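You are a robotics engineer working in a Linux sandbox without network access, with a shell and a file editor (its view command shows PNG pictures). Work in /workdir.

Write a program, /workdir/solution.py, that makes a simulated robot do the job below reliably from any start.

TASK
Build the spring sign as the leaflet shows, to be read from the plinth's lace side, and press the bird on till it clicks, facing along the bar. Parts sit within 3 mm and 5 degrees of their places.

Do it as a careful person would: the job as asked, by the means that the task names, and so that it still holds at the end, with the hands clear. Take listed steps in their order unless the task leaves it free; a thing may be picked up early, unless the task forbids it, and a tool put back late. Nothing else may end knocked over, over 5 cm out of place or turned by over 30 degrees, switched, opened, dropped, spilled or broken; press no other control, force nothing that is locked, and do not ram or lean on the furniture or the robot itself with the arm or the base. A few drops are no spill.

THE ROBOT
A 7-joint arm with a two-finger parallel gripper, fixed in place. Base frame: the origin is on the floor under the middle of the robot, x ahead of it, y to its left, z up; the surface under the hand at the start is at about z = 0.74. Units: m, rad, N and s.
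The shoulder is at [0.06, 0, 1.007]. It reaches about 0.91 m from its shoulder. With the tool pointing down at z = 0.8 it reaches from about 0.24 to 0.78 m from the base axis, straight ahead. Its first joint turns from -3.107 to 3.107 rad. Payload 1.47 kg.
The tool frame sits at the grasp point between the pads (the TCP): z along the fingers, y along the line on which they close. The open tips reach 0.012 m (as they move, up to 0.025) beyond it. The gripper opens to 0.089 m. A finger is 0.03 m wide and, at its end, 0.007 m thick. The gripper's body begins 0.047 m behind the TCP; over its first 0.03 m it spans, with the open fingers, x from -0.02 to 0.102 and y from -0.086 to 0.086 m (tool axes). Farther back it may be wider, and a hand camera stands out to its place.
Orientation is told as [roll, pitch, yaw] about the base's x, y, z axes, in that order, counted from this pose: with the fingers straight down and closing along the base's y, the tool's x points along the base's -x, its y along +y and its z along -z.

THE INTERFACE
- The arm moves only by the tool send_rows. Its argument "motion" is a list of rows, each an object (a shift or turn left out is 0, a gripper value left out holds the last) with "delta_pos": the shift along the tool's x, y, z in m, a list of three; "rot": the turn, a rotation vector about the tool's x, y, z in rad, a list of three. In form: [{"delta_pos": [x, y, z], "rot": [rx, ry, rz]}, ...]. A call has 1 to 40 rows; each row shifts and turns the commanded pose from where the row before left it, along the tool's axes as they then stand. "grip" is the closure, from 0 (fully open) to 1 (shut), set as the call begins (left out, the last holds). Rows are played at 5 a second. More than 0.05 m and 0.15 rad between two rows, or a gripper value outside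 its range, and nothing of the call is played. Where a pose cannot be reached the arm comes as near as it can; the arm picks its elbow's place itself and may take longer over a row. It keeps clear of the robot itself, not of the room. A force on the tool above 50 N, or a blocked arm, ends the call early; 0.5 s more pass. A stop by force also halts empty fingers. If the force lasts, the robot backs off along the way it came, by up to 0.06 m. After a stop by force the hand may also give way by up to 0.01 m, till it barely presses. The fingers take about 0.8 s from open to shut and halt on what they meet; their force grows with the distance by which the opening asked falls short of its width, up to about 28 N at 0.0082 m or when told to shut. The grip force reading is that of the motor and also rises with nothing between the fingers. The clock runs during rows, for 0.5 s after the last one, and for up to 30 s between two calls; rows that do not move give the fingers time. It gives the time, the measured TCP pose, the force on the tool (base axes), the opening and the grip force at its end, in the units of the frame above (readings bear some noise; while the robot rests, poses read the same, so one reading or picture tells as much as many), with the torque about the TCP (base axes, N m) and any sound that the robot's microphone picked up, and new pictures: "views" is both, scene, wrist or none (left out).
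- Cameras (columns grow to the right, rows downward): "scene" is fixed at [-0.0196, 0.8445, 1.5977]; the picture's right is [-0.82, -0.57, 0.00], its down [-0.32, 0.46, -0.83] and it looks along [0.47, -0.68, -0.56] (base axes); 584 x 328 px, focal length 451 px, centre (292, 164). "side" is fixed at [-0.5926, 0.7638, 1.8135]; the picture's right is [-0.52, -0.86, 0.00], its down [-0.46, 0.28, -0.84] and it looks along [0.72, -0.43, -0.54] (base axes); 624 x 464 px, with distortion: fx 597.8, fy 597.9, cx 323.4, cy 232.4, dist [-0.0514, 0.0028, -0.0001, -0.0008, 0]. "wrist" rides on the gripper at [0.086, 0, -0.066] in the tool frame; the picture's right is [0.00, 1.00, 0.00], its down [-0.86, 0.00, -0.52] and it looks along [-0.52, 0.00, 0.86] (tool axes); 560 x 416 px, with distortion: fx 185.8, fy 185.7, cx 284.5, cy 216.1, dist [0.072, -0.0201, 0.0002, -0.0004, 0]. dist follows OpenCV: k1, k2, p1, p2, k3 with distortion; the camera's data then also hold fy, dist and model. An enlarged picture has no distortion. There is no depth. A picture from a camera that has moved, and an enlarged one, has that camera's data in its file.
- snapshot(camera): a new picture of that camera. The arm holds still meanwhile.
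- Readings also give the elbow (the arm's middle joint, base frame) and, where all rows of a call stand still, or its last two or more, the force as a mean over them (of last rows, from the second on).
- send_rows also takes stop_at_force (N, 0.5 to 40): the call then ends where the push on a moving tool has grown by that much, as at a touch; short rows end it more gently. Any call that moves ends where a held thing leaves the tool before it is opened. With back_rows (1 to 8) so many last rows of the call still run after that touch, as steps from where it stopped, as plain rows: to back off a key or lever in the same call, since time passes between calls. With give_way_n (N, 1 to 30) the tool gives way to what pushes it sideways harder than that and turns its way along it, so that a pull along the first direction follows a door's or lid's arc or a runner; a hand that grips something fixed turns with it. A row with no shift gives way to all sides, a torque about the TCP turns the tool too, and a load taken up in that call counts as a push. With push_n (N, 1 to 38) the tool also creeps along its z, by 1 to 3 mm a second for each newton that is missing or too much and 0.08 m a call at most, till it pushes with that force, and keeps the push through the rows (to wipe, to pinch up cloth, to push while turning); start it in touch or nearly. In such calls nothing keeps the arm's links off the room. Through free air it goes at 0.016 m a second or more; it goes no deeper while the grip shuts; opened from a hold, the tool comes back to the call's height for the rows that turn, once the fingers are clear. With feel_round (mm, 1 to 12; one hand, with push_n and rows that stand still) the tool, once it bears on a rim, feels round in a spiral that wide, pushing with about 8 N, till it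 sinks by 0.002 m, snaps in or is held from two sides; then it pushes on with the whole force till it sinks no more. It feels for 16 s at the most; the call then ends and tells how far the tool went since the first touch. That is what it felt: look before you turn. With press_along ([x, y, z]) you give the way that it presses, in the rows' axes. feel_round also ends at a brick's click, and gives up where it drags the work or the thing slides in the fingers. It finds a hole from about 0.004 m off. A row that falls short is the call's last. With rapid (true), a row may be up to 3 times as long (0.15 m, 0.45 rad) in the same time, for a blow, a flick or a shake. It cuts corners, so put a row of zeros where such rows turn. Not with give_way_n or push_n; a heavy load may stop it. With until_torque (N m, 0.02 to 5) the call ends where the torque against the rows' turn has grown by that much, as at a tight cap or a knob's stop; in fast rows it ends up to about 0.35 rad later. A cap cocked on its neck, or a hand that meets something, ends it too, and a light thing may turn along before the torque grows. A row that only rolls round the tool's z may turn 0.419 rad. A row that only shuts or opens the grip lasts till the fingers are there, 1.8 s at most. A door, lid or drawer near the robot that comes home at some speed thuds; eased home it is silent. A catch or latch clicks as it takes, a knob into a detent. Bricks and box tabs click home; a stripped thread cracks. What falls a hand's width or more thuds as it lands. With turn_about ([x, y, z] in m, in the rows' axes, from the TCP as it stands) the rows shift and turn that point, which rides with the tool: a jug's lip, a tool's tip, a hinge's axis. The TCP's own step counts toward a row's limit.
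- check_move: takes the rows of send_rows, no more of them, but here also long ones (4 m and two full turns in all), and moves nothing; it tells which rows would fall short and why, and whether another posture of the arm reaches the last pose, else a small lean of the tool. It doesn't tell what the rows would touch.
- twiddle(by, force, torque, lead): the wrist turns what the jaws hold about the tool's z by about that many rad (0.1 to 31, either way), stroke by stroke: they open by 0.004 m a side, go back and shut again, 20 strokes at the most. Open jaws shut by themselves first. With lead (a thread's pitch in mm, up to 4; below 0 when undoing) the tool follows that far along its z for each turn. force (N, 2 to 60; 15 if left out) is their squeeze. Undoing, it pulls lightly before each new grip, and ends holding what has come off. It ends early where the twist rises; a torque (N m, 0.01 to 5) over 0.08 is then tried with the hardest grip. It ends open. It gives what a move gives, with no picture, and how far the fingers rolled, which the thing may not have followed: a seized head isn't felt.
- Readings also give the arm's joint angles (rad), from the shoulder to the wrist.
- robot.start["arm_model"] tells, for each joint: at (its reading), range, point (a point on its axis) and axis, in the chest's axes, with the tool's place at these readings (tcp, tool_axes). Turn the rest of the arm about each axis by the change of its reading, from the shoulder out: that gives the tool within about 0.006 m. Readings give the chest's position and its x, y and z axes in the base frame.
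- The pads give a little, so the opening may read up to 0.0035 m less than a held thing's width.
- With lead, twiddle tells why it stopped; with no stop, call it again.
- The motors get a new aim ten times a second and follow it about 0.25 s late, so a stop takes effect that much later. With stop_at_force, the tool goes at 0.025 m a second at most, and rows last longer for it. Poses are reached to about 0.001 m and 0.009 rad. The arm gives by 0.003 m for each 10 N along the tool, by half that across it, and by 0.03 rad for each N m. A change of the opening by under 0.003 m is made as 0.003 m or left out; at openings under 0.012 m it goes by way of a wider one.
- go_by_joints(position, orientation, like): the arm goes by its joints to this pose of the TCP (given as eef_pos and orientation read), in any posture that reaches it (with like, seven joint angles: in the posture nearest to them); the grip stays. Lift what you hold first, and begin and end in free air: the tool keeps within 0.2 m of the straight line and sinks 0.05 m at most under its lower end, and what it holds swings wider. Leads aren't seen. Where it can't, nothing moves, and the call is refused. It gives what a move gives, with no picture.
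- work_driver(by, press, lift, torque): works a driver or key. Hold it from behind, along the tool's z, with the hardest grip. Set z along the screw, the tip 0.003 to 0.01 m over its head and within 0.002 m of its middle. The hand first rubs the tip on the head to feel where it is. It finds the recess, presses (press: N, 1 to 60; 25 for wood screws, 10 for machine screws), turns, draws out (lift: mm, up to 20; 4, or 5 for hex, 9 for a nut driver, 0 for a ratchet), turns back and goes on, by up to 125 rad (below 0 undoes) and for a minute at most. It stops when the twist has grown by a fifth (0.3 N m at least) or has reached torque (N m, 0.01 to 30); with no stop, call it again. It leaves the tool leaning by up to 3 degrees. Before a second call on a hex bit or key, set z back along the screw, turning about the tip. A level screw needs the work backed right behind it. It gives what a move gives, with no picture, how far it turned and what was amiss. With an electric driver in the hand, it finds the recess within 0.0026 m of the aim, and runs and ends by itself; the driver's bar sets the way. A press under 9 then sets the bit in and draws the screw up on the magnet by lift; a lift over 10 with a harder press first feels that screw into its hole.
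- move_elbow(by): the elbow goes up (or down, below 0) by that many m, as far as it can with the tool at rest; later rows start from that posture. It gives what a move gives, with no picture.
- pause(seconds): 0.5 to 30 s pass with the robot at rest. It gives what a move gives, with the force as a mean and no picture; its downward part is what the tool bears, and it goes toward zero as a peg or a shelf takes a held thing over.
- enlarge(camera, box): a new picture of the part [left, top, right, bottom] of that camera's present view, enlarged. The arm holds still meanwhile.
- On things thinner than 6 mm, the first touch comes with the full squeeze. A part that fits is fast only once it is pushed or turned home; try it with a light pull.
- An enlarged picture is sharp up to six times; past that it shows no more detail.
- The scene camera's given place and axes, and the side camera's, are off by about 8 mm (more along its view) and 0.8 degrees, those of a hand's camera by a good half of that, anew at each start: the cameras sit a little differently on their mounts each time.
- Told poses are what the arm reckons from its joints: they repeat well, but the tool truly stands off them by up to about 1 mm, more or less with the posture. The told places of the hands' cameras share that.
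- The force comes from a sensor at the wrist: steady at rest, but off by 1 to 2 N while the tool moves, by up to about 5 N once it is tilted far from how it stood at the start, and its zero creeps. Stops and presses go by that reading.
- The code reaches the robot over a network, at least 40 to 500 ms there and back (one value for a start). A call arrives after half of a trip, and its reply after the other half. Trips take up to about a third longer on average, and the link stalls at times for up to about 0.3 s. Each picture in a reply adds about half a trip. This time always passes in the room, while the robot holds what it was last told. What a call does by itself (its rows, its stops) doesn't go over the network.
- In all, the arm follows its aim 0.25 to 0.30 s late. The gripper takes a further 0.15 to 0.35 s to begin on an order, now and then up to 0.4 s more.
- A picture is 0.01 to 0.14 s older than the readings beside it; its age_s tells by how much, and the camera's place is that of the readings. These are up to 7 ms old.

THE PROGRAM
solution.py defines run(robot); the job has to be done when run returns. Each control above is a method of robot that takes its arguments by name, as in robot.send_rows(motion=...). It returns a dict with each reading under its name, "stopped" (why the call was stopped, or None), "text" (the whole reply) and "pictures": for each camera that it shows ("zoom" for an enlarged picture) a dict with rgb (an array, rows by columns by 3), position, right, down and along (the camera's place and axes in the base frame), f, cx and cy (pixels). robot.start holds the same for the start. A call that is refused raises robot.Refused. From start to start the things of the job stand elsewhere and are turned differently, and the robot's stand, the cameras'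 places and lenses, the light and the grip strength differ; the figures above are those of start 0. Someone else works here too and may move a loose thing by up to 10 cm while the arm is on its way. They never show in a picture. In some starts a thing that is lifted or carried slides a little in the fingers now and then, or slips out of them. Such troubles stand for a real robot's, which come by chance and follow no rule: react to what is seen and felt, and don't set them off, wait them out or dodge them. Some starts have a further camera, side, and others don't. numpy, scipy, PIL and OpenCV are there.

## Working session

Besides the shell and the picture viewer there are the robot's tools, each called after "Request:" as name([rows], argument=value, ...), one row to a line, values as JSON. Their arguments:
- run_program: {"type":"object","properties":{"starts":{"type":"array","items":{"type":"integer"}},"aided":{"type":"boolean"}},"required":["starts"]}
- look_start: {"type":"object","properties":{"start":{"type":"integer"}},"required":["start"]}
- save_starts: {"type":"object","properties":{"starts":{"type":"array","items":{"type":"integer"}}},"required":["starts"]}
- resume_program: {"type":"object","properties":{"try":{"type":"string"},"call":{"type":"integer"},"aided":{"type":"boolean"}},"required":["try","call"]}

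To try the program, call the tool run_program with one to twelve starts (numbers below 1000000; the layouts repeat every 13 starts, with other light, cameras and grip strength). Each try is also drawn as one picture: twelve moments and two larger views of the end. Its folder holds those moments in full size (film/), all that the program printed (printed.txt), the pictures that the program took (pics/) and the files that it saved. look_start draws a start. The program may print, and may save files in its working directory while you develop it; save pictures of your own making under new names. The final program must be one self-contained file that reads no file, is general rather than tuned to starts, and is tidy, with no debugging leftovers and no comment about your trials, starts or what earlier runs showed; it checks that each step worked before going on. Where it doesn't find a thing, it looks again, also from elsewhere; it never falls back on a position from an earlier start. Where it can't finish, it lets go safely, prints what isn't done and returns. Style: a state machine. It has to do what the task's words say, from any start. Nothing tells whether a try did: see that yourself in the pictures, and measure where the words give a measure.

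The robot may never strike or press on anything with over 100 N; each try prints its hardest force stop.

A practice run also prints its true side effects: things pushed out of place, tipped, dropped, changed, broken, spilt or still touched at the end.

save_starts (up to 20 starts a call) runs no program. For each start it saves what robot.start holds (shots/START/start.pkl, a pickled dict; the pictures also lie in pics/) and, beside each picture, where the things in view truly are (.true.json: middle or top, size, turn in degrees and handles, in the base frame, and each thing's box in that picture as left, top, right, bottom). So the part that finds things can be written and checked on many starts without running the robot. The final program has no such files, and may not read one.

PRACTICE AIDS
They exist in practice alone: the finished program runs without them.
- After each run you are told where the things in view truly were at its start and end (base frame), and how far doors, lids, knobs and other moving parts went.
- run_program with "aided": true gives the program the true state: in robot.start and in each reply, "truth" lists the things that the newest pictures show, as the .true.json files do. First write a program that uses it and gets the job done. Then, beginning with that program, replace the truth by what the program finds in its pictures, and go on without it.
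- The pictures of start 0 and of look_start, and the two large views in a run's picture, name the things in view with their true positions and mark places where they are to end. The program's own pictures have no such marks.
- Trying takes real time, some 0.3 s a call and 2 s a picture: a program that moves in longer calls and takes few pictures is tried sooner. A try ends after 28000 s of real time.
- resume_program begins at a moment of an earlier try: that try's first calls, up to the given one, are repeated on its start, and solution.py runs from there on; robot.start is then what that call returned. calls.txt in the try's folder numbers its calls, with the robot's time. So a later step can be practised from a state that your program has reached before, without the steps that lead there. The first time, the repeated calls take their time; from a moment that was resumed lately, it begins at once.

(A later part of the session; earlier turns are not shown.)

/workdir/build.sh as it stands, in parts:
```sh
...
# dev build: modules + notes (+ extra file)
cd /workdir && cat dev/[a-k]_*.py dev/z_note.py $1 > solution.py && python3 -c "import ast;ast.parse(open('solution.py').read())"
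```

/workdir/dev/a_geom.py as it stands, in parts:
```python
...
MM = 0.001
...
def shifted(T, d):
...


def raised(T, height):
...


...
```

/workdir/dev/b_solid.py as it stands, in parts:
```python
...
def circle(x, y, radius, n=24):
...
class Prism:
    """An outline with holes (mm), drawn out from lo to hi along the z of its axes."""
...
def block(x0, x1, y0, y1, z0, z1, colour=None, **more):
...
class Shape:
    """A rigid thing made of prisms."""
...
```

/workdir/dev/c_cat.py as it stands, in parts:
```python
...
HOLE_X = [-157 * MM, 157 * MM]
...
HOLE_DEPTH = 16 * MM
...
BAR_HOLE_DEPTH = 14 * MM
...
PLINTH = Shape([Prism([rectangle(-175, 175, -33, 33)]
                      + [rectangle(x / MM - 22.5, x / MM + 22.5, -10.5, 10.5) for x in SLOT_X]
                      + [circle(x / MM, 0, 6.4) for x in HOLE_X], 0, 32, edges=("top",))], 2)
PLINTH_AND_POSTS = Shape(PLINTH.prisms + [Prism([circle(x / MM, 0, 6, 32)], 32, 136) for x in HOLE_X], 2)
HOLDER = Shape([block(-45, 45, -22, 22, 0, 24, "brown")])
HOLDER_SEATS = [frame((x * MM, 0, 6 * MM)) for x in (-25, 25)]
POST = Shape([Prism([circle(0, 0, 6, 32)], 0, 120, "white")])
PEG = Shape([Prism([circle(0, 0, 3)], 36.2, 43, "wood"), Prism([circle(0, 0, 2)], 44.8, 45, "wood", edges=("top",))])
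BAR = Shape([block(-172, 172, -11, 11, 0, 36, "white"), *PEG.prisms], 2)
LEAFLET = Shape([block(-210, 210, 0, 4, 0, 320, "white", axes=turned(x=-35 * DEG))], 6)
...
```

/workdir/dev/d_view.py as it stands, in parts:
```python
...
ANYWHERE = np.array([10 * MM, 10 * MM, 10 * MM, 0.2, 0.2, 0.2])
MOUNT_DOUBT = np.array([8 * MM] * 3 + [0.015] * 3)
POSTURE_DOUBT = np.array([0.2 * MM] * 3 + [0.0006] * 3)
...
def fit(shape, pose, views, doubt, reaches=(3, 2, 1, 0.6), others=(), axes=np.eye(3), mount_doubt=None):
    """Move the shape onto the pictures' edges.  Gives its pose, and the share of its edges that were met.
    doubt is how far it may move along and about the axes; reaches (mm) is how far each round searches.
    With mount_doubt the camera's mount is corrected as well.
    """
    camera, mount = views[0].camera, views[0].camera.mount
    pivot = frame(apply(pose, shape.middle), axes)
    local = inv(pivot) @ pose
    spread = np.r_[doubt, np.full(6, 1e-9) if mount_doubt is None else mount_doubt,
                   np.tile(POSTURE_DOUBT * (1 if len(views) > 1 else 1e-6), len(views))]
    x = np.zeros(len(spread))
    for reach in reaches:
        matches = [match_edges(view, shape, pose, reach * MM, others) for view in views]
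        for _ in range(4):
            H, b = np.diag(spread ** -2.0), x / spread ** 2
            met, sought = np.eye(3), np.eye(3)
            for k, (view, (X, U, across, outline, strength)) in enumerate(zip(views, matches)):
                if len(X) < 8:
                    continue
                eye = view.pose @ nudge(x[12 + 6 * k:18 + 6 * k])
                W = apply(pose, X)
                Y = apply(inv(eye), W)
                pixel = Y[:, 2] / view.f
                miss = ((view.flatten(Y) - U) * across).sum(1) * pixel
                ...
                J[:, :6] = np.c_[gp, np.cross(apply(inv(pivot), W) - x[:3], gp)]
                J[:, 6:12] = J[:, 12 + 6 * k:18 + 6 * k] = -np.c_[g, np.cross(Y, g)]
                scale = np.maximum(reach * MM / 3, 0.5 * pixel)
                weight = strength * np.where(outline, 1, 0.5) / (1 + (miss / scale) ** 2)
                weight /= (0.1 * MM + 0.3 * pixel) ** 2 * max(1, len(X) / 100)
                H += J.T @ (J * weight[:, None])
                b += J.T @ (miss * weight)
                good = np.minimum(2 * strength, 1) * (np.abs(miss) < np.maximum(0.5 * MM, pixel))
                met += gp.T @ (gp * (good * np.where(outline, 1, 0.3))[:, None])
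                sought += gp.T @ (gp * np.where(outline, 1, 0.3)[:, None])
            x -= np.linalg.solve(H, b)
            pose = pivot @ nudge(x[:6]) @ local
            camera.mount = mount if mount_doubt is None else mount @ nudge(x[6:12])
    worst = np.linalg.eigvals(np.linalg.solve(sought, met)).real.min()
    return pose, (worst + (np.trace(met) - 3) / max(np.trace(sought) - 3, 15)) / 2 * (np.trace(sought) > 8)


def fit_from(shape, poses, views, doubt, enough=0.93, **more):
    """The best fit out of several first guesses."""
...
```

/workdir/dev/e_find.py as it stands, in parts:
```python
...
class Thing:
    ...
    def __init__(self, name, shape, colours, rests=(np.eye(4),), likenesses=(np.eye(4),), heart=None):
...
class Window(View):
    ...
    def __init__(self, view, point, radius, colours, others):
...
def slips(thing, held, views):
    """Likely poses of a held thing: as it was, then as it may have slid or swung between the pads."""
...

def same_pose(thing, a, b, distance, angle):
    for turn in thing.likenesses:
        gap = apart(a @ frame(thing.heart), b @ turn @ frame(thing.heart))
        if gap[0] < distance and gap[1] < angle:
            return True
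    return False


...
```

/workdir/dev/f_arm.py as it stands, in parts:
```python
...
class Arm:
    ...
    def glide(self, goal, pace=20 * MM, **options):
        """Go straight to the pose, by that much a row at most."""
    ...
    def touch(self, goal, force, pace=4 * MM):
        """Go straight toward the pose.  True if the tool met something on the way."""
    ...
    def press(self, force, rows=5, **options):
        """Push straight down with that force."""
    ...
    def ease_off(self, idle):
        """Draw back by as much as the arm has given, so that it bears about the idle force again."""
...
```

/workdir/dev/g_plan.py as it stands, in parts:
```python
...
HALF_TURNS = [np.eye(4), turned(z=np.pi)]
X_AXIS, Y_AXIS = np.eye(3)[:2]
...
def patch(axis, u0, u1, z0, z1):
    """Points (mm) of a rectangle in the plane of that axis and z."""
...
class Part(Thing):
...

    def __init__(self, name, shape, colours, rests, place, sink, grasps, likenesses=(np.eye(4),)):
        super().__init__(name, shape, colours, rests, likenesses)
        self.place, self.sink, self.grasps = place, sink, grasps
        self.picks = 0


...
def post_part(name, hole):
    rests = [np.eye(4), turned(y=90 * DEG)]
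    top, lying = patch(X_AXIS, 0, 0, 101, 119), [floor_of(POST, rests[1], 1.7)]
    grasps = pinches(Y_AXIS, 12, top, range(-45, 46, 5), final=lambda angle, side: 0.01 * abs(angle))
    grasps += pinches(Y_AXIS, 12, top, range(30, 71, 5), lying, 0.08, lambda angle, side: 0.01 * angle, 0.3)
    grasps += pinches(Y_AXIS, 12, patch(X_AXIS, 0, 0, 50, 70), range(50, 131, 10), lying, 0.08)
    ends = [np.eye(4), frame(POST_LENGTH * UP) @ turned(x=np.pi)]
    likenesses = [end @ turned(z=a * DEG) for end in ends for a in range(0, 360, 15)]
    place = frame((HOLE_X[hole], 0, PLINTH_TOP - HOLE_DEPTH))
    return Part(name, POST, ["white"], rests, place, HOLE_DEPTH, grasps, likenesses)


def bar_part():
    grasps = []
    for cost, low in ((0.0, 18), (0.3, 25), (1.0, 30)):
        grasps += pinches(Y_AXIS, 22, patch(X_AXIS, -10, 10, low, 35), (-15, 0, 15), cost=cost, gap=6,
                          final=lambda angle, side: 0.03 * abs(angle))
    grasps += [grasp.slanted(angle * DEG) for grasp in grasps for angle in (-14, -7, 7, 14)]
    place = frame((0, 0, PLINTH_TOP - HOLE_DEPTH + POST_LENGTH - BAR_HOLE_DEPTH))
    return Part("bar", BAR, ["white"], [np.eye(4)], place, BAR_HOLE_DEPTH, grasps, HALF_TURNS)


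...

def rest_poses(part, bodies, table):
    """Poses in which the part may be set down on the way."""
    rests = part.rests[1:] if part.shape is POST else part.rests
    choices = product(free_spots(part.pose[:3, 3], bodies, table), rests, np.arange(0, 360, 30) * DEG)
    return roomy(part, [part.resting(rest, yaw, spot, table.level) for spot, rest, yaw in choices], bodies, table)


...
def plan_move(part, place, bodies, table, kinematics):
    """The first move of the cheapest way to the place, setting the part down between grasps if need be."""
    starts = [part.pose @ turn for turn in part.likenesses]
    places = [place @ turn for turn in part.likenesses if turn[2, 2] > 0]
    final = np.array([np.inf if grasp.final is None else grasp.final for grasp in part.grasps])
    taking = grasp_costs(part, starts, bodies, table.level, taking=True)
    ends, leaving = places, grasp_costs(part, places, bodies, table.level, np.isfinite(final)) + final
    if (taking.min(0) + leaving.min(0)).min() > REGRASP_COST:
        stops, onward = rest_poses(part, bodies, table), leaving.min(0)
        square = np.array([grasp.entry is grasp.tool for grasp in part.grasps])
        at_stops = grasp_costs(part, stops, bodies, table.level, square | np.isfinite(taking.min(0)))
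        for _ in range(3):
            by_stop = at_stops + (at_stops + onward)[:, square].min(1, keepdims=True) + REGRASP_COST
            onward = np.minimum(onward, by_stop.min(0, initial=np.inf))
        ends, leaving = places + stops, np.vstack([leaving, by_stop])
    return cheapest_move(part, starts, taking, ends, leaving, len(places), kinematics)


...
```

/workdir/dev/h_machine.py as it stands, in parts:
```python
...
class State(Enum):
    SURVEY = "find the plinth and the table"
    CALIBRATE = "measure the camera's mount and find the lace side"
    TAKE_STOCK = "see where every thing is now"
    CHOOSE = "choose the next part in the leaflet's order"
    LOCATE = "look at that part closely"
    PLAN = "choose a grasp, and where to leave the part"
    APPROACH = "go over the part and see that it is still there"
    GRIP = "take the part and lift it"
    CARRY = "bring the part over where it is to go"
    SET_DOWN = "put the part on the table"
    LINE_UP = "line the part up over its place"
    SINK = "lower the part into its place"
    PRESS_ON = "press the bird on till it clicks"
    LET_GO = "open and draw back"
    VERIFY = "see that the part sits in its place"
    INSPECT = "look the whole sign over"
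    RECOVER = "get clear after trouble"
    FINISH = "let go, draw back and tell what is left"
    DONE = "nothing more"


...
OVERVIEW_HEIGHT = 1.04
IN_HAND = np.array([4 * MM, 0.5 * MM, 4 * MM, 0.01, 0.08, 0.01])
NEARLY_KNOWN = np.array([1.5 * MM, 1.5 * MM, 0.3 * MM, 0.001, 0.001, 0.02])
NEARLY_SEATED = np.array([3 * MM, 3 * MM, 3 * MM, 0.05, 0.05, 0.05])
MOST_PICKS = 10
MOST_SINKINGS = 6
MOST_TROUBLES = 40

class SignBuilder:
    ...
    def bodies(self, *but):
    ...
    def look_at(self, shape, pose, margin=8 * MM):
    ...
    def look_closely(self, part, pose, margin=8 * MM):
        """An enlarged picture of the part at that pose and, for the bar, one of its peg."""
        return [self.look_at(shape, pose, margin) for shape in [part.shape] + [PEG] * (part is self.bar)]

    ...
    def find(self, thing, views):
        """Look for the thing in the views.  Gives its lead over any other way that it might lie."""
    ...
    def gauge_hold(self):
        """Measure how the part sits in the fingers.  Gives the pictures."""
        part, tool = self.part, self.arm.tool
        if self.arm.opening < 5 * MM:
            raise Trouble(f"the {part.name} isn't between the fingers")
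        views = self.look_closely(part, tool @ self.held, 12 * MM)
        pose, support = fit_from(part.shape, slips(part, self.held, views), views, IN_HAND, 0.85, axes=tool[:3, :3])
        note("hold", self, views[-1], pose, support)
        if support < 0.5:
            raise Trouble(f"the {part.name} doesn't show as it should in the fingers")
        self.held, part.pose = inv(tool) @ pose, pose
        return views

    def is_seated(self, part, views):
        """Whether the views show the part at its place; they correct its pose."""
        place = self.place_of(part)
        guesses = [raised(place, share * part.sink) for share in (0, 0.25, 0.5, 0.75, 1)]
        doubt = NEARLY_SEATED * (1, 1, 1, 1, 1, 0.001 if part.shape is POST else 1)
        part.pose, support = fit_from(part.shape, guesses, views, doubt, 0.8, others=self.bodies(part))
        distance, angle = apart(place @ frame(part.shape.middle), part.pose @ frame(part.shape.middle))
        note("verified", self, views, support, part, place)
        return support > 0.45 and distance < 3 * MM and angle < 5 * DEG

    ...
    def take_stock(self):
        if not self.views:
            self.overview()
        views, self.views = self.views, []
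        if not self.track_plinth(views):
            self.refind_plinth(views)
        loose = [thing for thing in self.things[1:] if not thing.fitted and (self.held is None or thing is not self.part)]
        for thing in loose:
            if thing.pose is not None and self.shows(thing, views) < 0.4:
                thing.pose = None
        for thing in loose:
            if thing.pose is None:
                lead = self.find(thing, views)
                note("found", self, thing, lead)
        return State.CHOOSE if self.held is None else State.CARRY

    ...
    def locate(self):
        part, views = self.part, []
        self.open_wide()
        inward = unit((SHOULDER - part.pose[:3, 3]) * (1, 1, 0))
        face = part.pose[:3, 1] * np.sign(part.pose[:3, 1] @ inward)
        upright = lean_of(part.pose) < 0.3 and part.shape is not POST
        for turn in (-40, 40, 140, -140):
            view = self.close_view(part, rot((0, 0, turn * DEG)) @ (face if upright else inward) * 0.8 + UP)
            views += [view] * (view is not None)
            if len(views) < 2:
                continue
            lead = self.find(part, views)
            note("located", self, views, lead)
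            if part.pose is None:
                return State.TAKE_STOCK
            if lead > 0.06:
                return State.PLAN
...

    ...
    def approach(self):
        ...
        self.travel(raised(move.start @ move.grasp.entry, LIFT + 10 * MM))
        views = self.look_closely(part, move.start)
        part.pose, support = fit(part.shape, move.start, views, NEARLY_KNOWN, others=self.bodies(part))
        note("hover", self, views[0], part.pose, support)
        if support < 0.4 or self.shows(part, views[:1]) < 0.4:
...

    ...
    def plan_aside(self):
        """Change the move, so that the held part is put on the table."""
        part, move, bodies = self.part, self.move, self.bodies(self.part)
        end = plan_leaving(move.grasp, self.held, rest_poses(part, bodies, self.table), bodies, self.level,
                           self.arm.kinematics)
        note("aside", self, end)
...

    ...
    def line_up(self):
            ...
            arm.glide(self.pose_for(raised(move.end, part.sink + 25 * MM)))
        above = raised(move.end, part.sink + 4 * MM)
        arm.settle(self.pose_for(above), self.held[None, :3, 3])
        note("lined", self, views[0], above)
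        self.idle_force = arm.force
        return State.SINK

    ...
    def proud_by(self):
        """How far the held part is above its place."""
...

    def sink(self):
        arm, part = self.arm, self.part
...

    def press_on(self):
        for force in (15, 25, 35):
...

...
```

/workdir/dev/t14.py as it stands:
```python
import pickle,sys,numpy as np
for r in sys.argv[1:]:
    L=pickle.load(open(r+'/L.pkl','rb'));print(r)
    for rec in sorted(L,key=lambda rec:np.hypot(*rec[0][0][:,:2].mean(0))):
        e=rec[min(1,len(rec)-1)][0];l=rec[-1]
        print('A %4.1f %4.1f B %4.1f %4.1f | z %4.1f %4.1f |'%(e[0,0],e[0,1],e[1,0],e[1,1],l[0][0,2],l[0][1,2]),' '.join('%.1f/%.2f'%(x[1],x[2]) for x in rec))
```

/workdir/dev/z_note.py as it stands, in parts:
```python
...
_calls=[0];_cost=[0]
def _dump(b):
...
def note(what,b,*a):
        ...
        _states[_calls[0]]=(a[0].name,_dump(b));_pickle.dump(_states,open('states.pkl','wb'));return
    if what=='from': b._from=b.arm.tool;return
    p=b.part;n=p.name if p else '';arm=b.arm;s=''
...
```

```bash
cd /workdir && python3 dev/t14.py runs/015_start1; grep -v -e went -e found runs/015_start8/notes.txt | cut -c1-190
```

```text
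runs/015_start1
A  0.2  0.1 B  0.2 -0.4 | z -3.9 -5.2 | 0.2/-0.02 0.0/-0.06 0.0/-0.04 0.2/-0.03
A  0.9 -2.9 B  0.9 -1.7 | z -5.2 -4.3 | 0.3/0.01 0.1/0.01 0.3/0.04 0.2/0.01
A -0.9  1.6 B -1.0 -1.7 | z -1.6  0.2 | 0.6/-0.06 2.1/-0.27
A  0.3 -0.1 B  0.3  1.0 | z -0.7  1.8 | 1.9/-0.30
A -0.3  1.3 B -0.4  2.5 | z -0.3 -1.6 | 0.6/0.08 4.1/0.31
A  0.4 -1.8 B  0.4 -2.3 | z -4.0 -3.4 | -0.2/0.03 0.0/-0.01 -0.1/0.01 0.0/-0.01
A -0.5  0.7 B -0.5  0.6 | z -4.8 -4.5 | 0.4/0.03 0.3/-0.00 0.1/0.02 0.6/0.03
A  2.3  0.8 B  2.3  0.7 | z -5.1 -4.8 | 0.0/0.03 -0.2/0.00 0.0/0.02 0.1/0.02
A -0.5  2.1 B -0.5 -0.8 | z -1.1 -0.2 | 0.9/-0.13 2.1/-0.28
A -0.8 -0.3 B -0.8  0.9 | z -3.5 -1.7 | -0.1/0.03 0.4/-0.07 0.8/-0.16
A  1.1  1.8 B  1.1 -0.8 | z -4.8 -3.6 | 0.1/0.03 0.1/-0.01 0.2/0.02 0.1/0.04
A  0.5 -0.9 B  0.5 -0.4 | z -3.9 -2.1 | 0.1/-0.02 0.1/-0.03 -0.4/-0.08 0.2/-0.02
A -0.3  0.4 B -0.3  1.6 | z -1.1 -2.1 | 0.2/-0.00 0.2/0.04 1.2/-0.16
A  1.9  0.3 B  1.9 -2.4 | z -1.8 -0.6 | 0.1/-0.01 1.5/-0.20
A -0.1 -0.2 B -0.1 -0.4 | z -4.1 -5.7 | 0.0/0.03 0.0/-0.00 -0.2/0.01 -0.1/0.00
A -0.0 -0.9 B -0.0 -2.6 | z -3.5 -1.7 | 0.1/-0.01 1.0/-0.12 2.5/-0.45
A  0.5  1.5 B  0.5 -0.8 | z -5.3 -4.1 | 0.1/0.01 -0.1/0.02 -0.1/-0.02 0.0/0.03
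A -0.4 -1.1 B -0.4 -1.2 | z -0.8 -1.2 | 0.3/0.03 1.2/0.22
A -1.9  1.1 B -1.9  1.6 | z -1.7  0.1 | 0.2/0.03 2.6/0.07 5.7/-0.20
A  2.1 -1.7 B  2.0 -0.5 | z -3.3 -4.9 | 0.2/-0.01 -0.2/0.03 0.0/0.02 0.0/-0.00
A -0.2 -1.1 B -0.2 -0.5 | z -1.6  0.2 | -0.3/-0.02 1.8/-0.29
A  0.6 -1.5 B  0.6  1.3 | z -4.6 -5.0 | -0.1/-0.00 0.2/-0.05 0.2/0.02 -0.4/-0.02
A  2.8  0.7 B  2.8  1.2 | z -0.9  0.0 | -0.1/0.01 1.5/-0.22
A  0.0  1.4 B  0.0  0.9 | z -5.2 -4.3 | -0.2/-0.03 -0.1/-0.02 0.1/0.01 0.0/-0.03
A -2.0 -0.2 B -2.0  1.0 | z  0.6 -2.0 | -0.2/-0.00 2.4/0.38
A -0.4  1.3 B -0.4  1.6 | z -1.3 -0.1 | -0.1/-0.04 1.9/-0.22
A -1.8  1.9 B -1.8 -0.5 | z -1.9  1.5 | 1.5/-0.20
A -2.7  3.0 B -2.7  2.2 | z -0.3 -1.3 | -0.1/0.02 0.9/0.13 4.4/0.38
A -1.3  1.8 B -1.3  1.4 | z -0.7  1.8 | 2.2/-0.30
A -1.7  4.2 B -1.7  1.6 | z -0.9 -0.6 | 0.0/-0.01 1.6/-0.18
A -0.9  2.0 B -0.9  3.8 | z  0.0 -1.3 | 0.6/0.11 2.4/0.36
A -1.8  1.5 B -1.8  2.6 | z  0.9 -1.7 | 0.1/-0.01 2.5/0.44
A -2.1  0.8 B -2.1  1.3 | z -1.3  1.8 | 1.5/-0.37
A  1.0 -0.4 B  1.0  0.7 | z  0.0 -1.3 | 0.7/0.11 2.3/0.35
A -2.1  1.8 B -2.1  1.4 | z -0.2 -0.6 | 0.2/0.01 1.9/0.08 5.7/0.02
A  0.9  2.1 B  0.9  2.3 | z -3.8 -1.3 | -0.5/-0.01 -0.3/0.01 1.6/-0.33
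A  0.9 -1.9 B  0.9 -1.4 | z  0.2 -2.4 | 0.4/0.11 2.0/0.34
A  2.5 -1.0 B  2.5 -1.1 | z -1.6  1.8 | 2.3/-0.32
A  1.4 -2.3 B  1.4 -0.5 | z -1.2 -2.5 | 0.2/-0.05 0.2/-0.01 2.3/0.28
A -0.4  1.5 B -0.4  1.1 | z -0.7  0.2 | 0.0/-0.02 1.7/-0.29
A -1.1 -0.4 B -1.1  2.4 | z -0.9 -0.3 | 0.8/-0.13 2.6/-0.13 5.9/-0.36
A  1.9  3.4 B  1.9  0.1 | z -0.9 -0.6 | 0.2/0.02 1.6/0.27
A  1.3 -2.3 B  1.3 -2.5 | z -0.9 -3.5 | -0.2/-0.02 0.1/0.06 2.4/0.42
A  1.3  3.0 B  1.3  1.3 | z -0.1 -1.4 | 0.3/0.09 1.6/0.24
A  1.8  1.8 B  1.8  2.9 | z -0.4 -1.4 | -0.1/0.00 1.1/0.13 4.0/0.35
 18 c25 calibrated : sup 0.99 lace [np.float64(0.9988738738738738), None] plinth (638.5 4.5 740.4 | 0.0 -0.1 -78.9)
 18 c25 base : 0.96 (-0.3 0.2 -0.1 | 0.0 0.1 0.0)
 32 c29 located left post: lead 1.00 (696.9 242.5 746.3 | -0.2 -0.2 98.1) #1 #2
 33 c29 planned left post: w12 final True cost 0.1 tilt 5>4 end (608.5 159.0 756.3 | 0.1 -0.0 -63.9)
 35 c31 hover left post: sup 0.99 like 0.67 d (0.4 -0.7 0.2 | -0.0 0.0 -0.1) #3
 38 c41 closed left post: w 12.0 err (0.1 0.3 0.3 | 0.3 -0.0 -0.3) F [0.3 0.1 0.1] q [0.3 0.8 0.  1.2 0.1 1.1 2. ]
 39 c43 hold left post: sup 0.94 w 12.0 d (1.0 -0.1 1.0 | 0.0 -1.4 0.0) #4
 43 c45 hold left post: sup 0.87 w 11.5 d (3.1 -0.7 -7.2 | -0.5 -2.5 -0.0) #5
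 43 c45 base left post: 0.98 (-0.4 -1.0 -0.3 | -0.0 -0.0 -0.1)
 44 c47 lined left post: off (-0.3 -0.1 0.2 | 0.2 0.1 -0.3)
 45 c48 sunk left post: off (-0.5 0.6 9.9 | 0.1 0.1 -0.3) F [0.1 0.  0.7] stopped in row 5: the force on the tool  
 46 c49 pushed left post: off (0.2 1.6 9.8 | 0.2 -0.1 -0.3) F [-1.6 -1.2  9.3]  
 48 c52 hold left post: sup 0.78 w 11.5 d (-0.5 -0.7 -0.0 | -0.3 0.3 -0.0) #6
 48 c52 base left post: 1.00 (-0.1 1.1 0.1 | -0.0 -0.0 0.1)
 49 c55 lined left post: off (0.0 0.0 0.5 | 0.1 0.0 0.0)
 50 c56 sunk left post: off (-0.0 0.8 10.1 | 0.1 0.0 0.0) F [0.3 0.2 0. ] stopped in row 5: the force on the tool  
 51 c57 pushed left post: off (0.2 1.7 9.9 | 0.4 0.0 0.0) F [-1.5 -0.6 10.5]  
 53 c60 hold left post: sup 0.85 w 11.5 d (-0.2 0.1 0.2 | 0.0 0.1 -0.0) #7
 53 c60 base left post: 1.00 (0.1 -0.8 0.1 | -0.0 0.0 -0.0)
 55 c63 lined left post: off (0.5 0.0 0.2 | 0.2 0.2 0.0)
 55 c64 sunk left post: off (0.4 0.1 10.1 | 0.2 0.2 0.0) F [0.2 0.  0.4] stopped in row 5: the force on the tool  
 56 c65 pushed left post: off (0.8 1.1 9.6 | 0.2 0.2 0.0) F [-1.4 -0.8  9.2]  
 58 c68 hold left post: sup 0.80 w 11.5 d (-1.2 -0.1 1.8 | -0.1 0.9 -0.0) #8
 58 c68 base left post: 0.99 (0.1 -0.0 -0.0 | -0.0 -0.0 -0.0)
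 59 c70 lined left post: off (-0.4 -0.4 -0.0 | -0.1 -0.0 -0.1)
 60 c71 sunk left post: off (-0.6 -0.1 11.7 | -0.1 -0.0 -0.1) F [0.2 0.1 0.6] stopped in row 5: the force on the tool  
 61 c72 pushed left post: off (0.5 1.0 11.4 | 0.1 -0.0 -0.0) F [-1.5 -0.6  9.4]  
 63 c75 hold left post: sup 0.79 w 11.5 d (0.1 -0.0 -1.2 | -0.0 -0.2 -0.0) #9
 63 c75 base left post: 1.00 (0.3 0.5 0.2 | -0.0 0.0 -0.0)
 64 c76 lined left post: off (-0.3 -0.4 0.0 | 0.2 0.1 -0.1)
 64 c77 sunk left post: off (-0.7 -1.1 10.0 | 0.1 0.1 -0.1) F [-0.1  0.1  1. ] stopped in row 5: the force on the tool  
 65 c78 pushed left post: off (-0.1 0.5 10.0 | 0.2 0.1 -0.0) F [-2.6 -0.9 11. ]  
 67 c81 hold left post: sup 0.80 w 11.5 d (-0.6 0.1 0.5 | 0.0 0.3 -0.0) #10
 67 c81 base left post: 1.00 (-0.3 -0.3 -0.2 | -0.0 -0.0 0.1)
 68 c82 lined left post: off (0.2 -0.3 -0.1 | -0.1 -0.5 -0.2)
 68 c83 sunk left post: off (0.4 0.2 10.7 | -0.2 -0.3 -0.2) F [0.  0.1 0.7] stopped in row 5: the force on the tool  
 69 c84 pushed left post: off (0.7 0.9 10.6 | -0.1 -0.5 -0.1) F [-1.4 -0.4  9.2]  
 70 c85 aside left post: None
```

```bash
cd /workdir && R=runs/015_start8; python3 mont.py v/a.png 2 640 $R/d004* $R/d005* $R/d006* $R/d008*; ls $R/pics | tail -12
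```

```text
056_zoom.json
056_zoom.png
064_zoom.json
064_zoom.png
074_zoom.json
074_zoom.png
083_zoom.json
083_zoom.png
092_zoom.json
092_zoom.png
099_zoom.json
099_zoom.png
```

View /workdir/v/a.png

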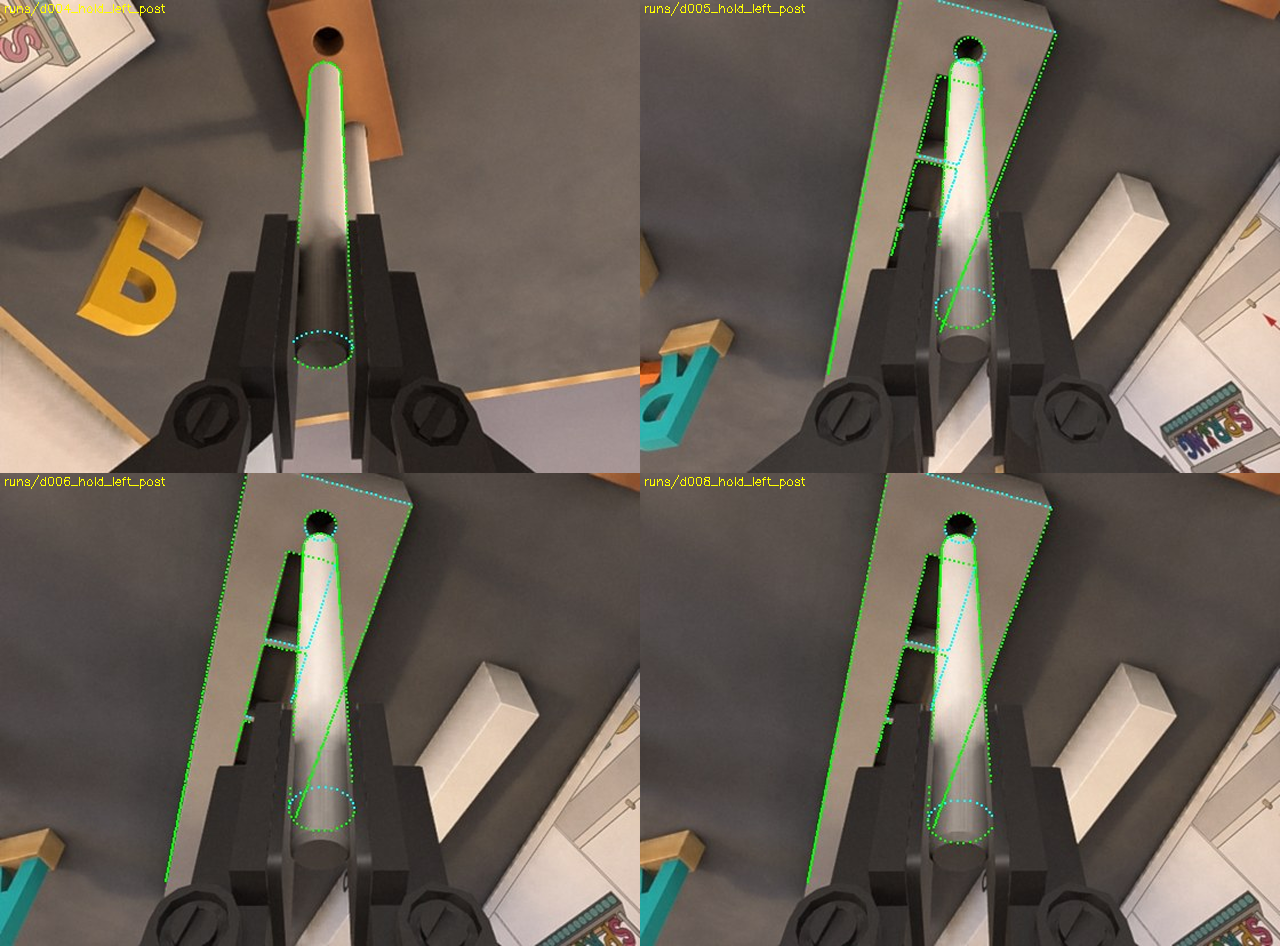

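```bash
cd /workdir && df -h . | tail -1 && python3 - <<'EOF'
p='dev/c_cat.py';s=open(p).read()
s=s.replace('''PLINTH_AND_POSTS = Shape(PLINTH.prisms + [Prism([circle(x / MM, 0, 6, 32)], 32, 136) for x in HOLE_X], 2)''',
'''PLINTH_AND_POSTS = Shape(PLINTH.prisms + [Prism([circle(x / MM, 0, 6, 32)], 32, 135) for x in HOLE_X], 2)''')
s=s.replace('''POST = Shape([Prism([circle(0, 0, 6, 32)], 0, 120, "white")])''',
'''POST_TOP = Shape([Prism([circle(0, 0, 5)], 119.8, 120, edges=("top",))])
POST = Shape([Prism([circle(0, 0, 6, 32)], 1, 119, "white"), Prism([circle(0, 0, 5)], 0, 0.2, edges=("bottom",)),
              *POST_TOP.prisms])''')
s=s.replace('block(-172, 172, -11, 11, 0, 36, "white")','block(-172, 172, -11, 11, 0, 35.5, "white")')
open(p,'w').write(s)

p='dev/g_plan.py';s=open(p).read()
s=s.replace('''    def __init__(self, name, shape, colours, rests, place, sink, grasps, likenesses=(np.eye(4),)):
        super().__init__(name, shape, colours, rests, likenesses)
        self.place, self.sink, self.grasps = place, sink, grasps
''','''    def __init__(self, name, shape, colours, rests, place, sink, grasps, likenesses=(np.eye(4),), details=()):
        super().__init__(name, shape, colours, rests, likenesses)
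        self.place, self.sink, self.grasps = place, sink, grasps
        self.details = details    # small features that need a picture of their own
''')
s=s.replace('place, HOLE_DEPTH, grasps, likenesses)','place, HOLE_DEPTH, grasps, likenesses, [POST_TOP])')
s=s.replace('place, BAR_HOLE_DEPTH, grasps, HALF_TURNS)','place, BAR_HOLE_DEPTH, grasps, HALF_TURNS, [PEG])')
s=s.replace("top, lying = patch(X_AXIS, 0, 0, 101, 119)","top, lying = patch(X_AXIS, 0, 0, 92, 119)")
s=s.replace("for cost, low in ((0.0, 18), (0.3, 25), (1.0, 30)):","for cost, low in ((0.0, 10), (0.15, 18), (0.4, 25), (1.0, 30)):")
s=s.replace('''def rest_poses(part, bodies, table):
    """Poses in which the part may be set down on the way."""
    rests = part.rests[1:] if part.shape is POST else part.rests
''','''def rest_poses(part, rests, bodies, table):
    """Poses in which the part may be set down on the way."""
''')
s=s.replace("        stops, onward = rest_poses(part, bodies, table), leaving.min(0)\n","        stops = rest_poses(part, part.rests[1:] if part.shape is POST else part.rests, bodies, table)\n        onward = leaving.min(0)\n")
open(p,'w').write(s)

p='dev/d_view.py';s=open(p).read()
s=s.replace('''    x = np.zeros(len(spread))
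''','''    x, size = np.zeros(len(spread)), np.repeat([1, shape.radius / 2], 3)
    free = (doubt * size > 0.2 * (doubt * size).max()) / size
''')
s=s.replace("met, sought = np.eye(3), np.eye(3)","met, sought = np.eye(6), np.eye(6)")
s=s.replace('''                met += gp.T @ (gp * (good * np.where(outline, 1, 0.3))[:, None])
                sought += gp.T @ (gp * np.where(outline, 1, 0.3)[:, None])
''','''                pull = J[:, :6] * free * np.where(outline, 1, 0.55)[:, None]
                met += pull.T @ (pull * good[:, None])
                sought += pull.T @ pull
''')
s=s.replace("(np.trace(met) - 3) / max(np.trace(sought) - 3, 15)) / 2 * (np.trace(sought) > 8)","(np.trace(met) - 6) / max(np.trace(sought) - 6, 15)) / 2 * (np.trace(sought) > 11)")
open(p,'w').write(s)

p='dev/h_machine.py';s=open(p).read()
s=s.replace('''        """An enlarged picture of the part at that pose and, for the bar, one of its peg."""
        return [self.look_at(shape, pose, margin) for shape in [part.shape] + [PEG] * (part is self.bar)]''',
'''        """Enlarged pictures of the part at that pose, and of its details."""
        return [self.look_at(shape, pose, margin) for shape in (part.shape, *part.details)]''')
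s=s.replace('''        pose, support = fit_from(part.shape, slips(part, self.held, views), views, IN_HAND, 0.85, axes=tool[:3, :3])
''','''        note("data", self, "hold", views, self.held)
        pose, support = fit_held(part, self.held, views)
''')
s=s.replace("IN_HAND = np.array([4 * MM, 0.5 * MM, 4 * MM, 0.01, 0.08, 0.01])\n","")
s=s.replace("rest_poses(part, bodies, self.table), bodies, self.level,\n                           self.arm.kinematics)","rest_poses(part, part.rests, bodies, self.table), bodies,\n                           self.level, self.arm.kinematics)")
s=s.replace('''        above = raised(move.end, part.sink + 4 * MM)
''','''        above = shifted(move.end, np.r_[AIMS[self.sinkings], part.sink + 4 * MM])
''')
s=s.replace("        self.idle_force = arm.force\n        return State.SINK","        self.idle_force = arm.force\n        return State.HOOK_ON if part is self.bar else State.SINK")
s=s.replace("MOST_SINKINGS = 6\n","AIMS = np.array([(0, 0), (0, 0), (1.5, 0), (-1.5, 0), (0, 1.5), (0, -1.5), (2, 2), (-2, -2), (2, -2), (-2, 2)]) * MM\n")
s=s.replace('''    SINK = "lower''','''    HOOK_ON = "get both ends of the bar over the posts"
    SINK = "lower''')
s=s.replace('''    LET_GO = "open''','''    BACK_OUT = "lift the part off a rim, to try again"
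    LET_GO = "open''')
a=s.index('    def sink(self):');b=s.index('    def press_on(self):')
s=s[:a]+'''    def hook_on(self):
        arm, idle_torque = self.arm, self.arm.torque
        for _ in range(6):
            arm.glide(raised(arm.tool, -1.7 * MM))
            if np.linalg.norm(arm.torque - idle_torque) > 0.25 or arm.force[2] - self.idle_force[2] > 4:
                note("sunk", self, self.move.end)
                return State.BACK_OUT
        return State.SINK

    def sink(self):
        arm, part = self.arm, self.part
        touched = arm.touch(raised(arm.tool, -self.proud_by() - 7 * MM), 5)
        note("sunk", self, self.move.end)
        if touched and part is self.bird:
            return State.PRESS_ON
        if touched and self.proud_by() > 1.5 * MM:
            arm.press(8, **({} if part is self.bar else {"feel_round": 3}))
            note("felt", self, self.move.end)
        if not touched or abs(self.proud_by()) > 3 * MM:
            return State.BACK_OUT
        arm.ease_off(self.idle_force)
        part.pose = self.move.end
        return State.LET_GO

    def back_out(self):
        self.arm.glide(raised(self.arm.tool, self.part.sink + 25 * MM - self.proud_by()), 5 * MM)
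        self.sinkings += 1
        if self.sinkings == len(AIMS):
            self.plan_aside()
        return State.CARRY

'''+s[b:]
s=s.replace('''        part.pose, support = fit_from(part.shape, guesses, views, doubt, 0.8, others=self.bodies(part))
''','''        note("data", self, "verify", views, place)
        part.pose, support = fit_from(part.shape, guesses, views, doubt, 0.8, others=self.bodies(part))
''')
s=s.replace('''        views = self.look_closely(part, move.start)
''','''        views = self.look_closely(part, move.start)
        note("data", self, "hover", views, move.start)
''')
s=s.replace('''            lead = self.find(part, views)
            note("located"''','''            note("data", self, "locate", views, part.pose)
            lead = self.find(part, views)
            note("located"''')
s=s.replace('''        views, self.views = self.views, []
''','''        views, self.views = self.views, []
        note("data", self, "stock", views, None)
''')
open(p,'w').write(s)

p='dev/e_find.py';s=open(p).read()
s=s.replace('''def same_pose(''','''def fit_held(thing, held, views):
    """A held thing's pose, and its support: where it was, unless the views clearly show that it has slid."""
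    tool = views[0].tool
    still = fit(thing.shape, tool @ held, views, HELD_STILL, (2, 1, 0.6), axes=tool[:3, :3])
    if still[1] > 0.88:
        return still
    slid = fit_from(thing.shape, slips(thing, held, views), views, HELD_LOOSELY, 0.9, axes=tool[:3, :3])
    return slid if slid[1] > still[1] + 0.08 else still


def same_pose(''')
open(p,'w').write(s)
p='dev/d_view.py';s=open(p).read()
s=s.replace("MOUNT_DOUBT =","HELD_LOOSELY = np.array([4 * MM, 0.5 * MM, 4 * MM, 0.01, 0.08, 0.01])\nHELD_STILL = np.array([0.2 * MM, 0.2 * MM, 0.2 * MM, 0.003, 0.003, 0.003])\nMOUNT_DOUBT =")
open(p,'w').write(s)

p='dev/z_note.py';s=open(p).read()
s=s.replace("    if what=='from'","""    if what=='data':
        V=[(cv2.imencode('.jpg',v.raw[...,::-1],[1,97,cv2.IMWRITE_JPEG_SAMPLING_FACTOR,cv2.IMWRITE_JPEG_SAMPLING_FACTOR_444])[1],v.f,v.centre,v.tool,v.opening) for v in a[1]]
        with open('data.pkl','ab') as f: _pickle.dump((a[0],_calls[0],V,a[2],_dump(b)),f)
        return
    if what=='from'""")
open(p,'w').write(s)
EOF
./build.sh dev/x2.py
```

```text
/dev/vda        252G  2.0G   80G   3% /
```

Request:
run_program(starts=[8,1,3])

```text
start 8: the program ran to its end; ended at 514 s after 279 calls; force stops 0; side effects: none; picture: runs/016_start8/film.png
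truly, at the start (base frame, m): pink letter middle [0.855, -0.228, 0.782], turned 65.0 degrees; yellow letter middle [0.812, 0.355, 0.782], turned 130.0 degrees; teal letter middle [0.533, -0.15, 0.782], turned -135.0 degrees; wooden tulip middle [0.421, -0.026, 0.783], turned 103.0 degrees; purple letter middle [0.478, -0.08, 0.782], turned -67.0 degrees; blue letter middle [0.478, 0.201, 0.782], turned 52.0 degrees; sign post middle [0.689, 0.293, 0.806], turned -82.0 degrees; sign post middle [0.696, 0.244, 0.806], turned -82.0 degrees; hello bar middle [0.752, -0.052, 0.762], turned -85.0 degrees; wooden bird middle [0.488, -0.22, 0.749], turned -176.0 degrees; sign plinth middle [0.637, 0.005, 0.756], turned -79.0 degrees
truly, at the end (base frame, m): pink letter middle [0.855, -0.228, 0.782], turned 65.0 degrees; yellow letter middle [0.812, 0.355, 0.782], turned 130.0 degrees; teal letter middle [0.533, -0.15, 0.782], turned -135.0 degrees; wooden tulip middle [0.421, -0.026, 0.783], turned 103.0 degrees; purple letter middle [0.478, -0.08, 0.782], turned -67.0 degrees; blue letter middle [0.478, 0.201, 0.782], turned 52.0 degrees; sign post middle [0.667, -0.149, 0.816], turned -27.0 degrees; sign post middle [0.607, 0.159, 0.816], turned -66.0 degrees; hello bar middle [0.636, 0.004, 0.884], turned 101.0 degrees; wooden bird middle [0.636, 0.005, 0.92], turned -79.0 degrees; sign plinth middle [0.637, 0.005, 0.756], turned -79.0 degrees
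Trouble while trying to go over the part and see that it is still there: no clear way
Trouble while trying to look at that part closely: no clear way
The sign is built.

start 1: the program ran to its end; ended at 543 s after 329 calls; force stops 0; side effects: none; picture: runs/016_start1/film.png
truly, at the start (base frame, m): pink letter middle [0.506, -0.208, 0.782], turned -110.0 degrees; yellow letter middle [0.424, 0.042, 0.782], turned -44.0 degrees; teal letter middle [0.608, -0.35, 0.782], turned 102.0 degrees; wooden tulip middle [0.568, 0.366, 0.783], turned 129.0 degrees; purple letter middle [0.721, -0.316, 0.782], turned -111.0 degrees; blue letter middle [0.551, 0.139, 0.782], turned 9.0 degrees; sign post middle [0.523, 0.265, 0.806], turned -96.0 degrees; sign post middle [0.518, 0.216, 0.806], turned -96.0 degrees; hello bar middle [0.747, -0.071, 0.762], turned -85.0 degrees; wooden bird middle [0.529, -0.416, 0.749], turned 50.0 degrees; post holder middle [0.521, 0.241, 0.752], turned -96.0 degrees
truly, at the end (base frame, m): pink letter middle [0.506, -0.208, 0.782], turned -110.0 degrees; yellow letter middle [0.424, 0.042, 0.782], turned -44.0 degrees; teal letter middle [0.608, -0.35, 0.782], turned 102.0 degrees; wooden tulip middle [0.568, 0.366, 0.783], turned 129.0 degrees; purple letter middle [0.721, -0.316, 0.782], turned -111.0 degrees; blue letter middle [0.551, 0.139, 0.782], turned 9.0 degrees; sign post middle [0.665, -0.22, 0.816], turned 101.0 degrees; sign post middle [0.605, 0.088, 0.816], turned 101.0 degrees; hello bar middle [0.632, -0.067, 0.884], turned 101.0 degrees; wooden bird middle [0.63, -0.067, 0.92], turned -80.0 degrees; sign plinth middle [0.637, -0.066, 0.756], turned -79.0 degrees; post holder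 middle [0.521, 0.241, 0.752], turned -96.0 degrees
Trouble while trying to look at that part closely: no clear way
Not done: bird.

start 3: the program ran to its end; ended at 410 s after 205 calls; force stops 0; side effects: none; picture: runs/016_start3/film.png
truly, at the start (base frame, m): pink letter middle [0.58, -0.269, 0.782], turned 137.0 degrees; yellow letter middle [0.502, 0.19, 0.782], turned 10.0 degrees; teal letter middle [0.721, -0.254, 0.782], turned 50.0 degrees; wooden tulip middle [0.642, 0.306, 0.783], turned -149.0 degrees; purple letter middle [0.636, -0.334, 0.782], turned -55.0 degrees; blue letter middle [0.466, 0.137, 0.782], turned 150.0 degrees; sign post middle [0.688, 0.361, 0.806], turned -52.0 degrees; sign post middle [0.719, 0.322, 0.806], turned -52.0 degrees; hello bar middle [0.755, 0.028, 0.762], turned -79.0 degrees; wooden bird middle [0.446, -0.183, 0.749], turned -165.0 degrees; sign plinth middle [0.637, 0.005, 0.756], turned -79.0 degrees
truly, at the end (base frame, m): pink letter middle [0.58, -0.269, 0.782], turned 137.0 degrees; yellow letter middle [0.502, 0.19, 0.782], turned 10.0 degrees; teal letter middle [0.721, -0.254, 0.782], turned 50.0 degrees; wooden tulip middle [0.642, 0.306, 0.783], turned -149.0 degrees; purple letter middle [0.636, -0.334, 0.782], turned -55.0 degrees; blue letter middle [0.466, 0.137, 0.782], turned 150.0 degrees; sign post middle [0.607, 0.159, 0.816], turned 25.0 degrees; sign post middle [0.667, -0.149, 0.816], turned -33.0 degrees; hello bar middle [0.638, 0.005, 0.884], turned 101.0 degrees; wooden bird middle [0.639, 0.005, 0.921], turned -80.0 degrees; sign plinth middle [0.637, 0.005, 0.756], turned -79.0 degrees
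The sign is built.
```

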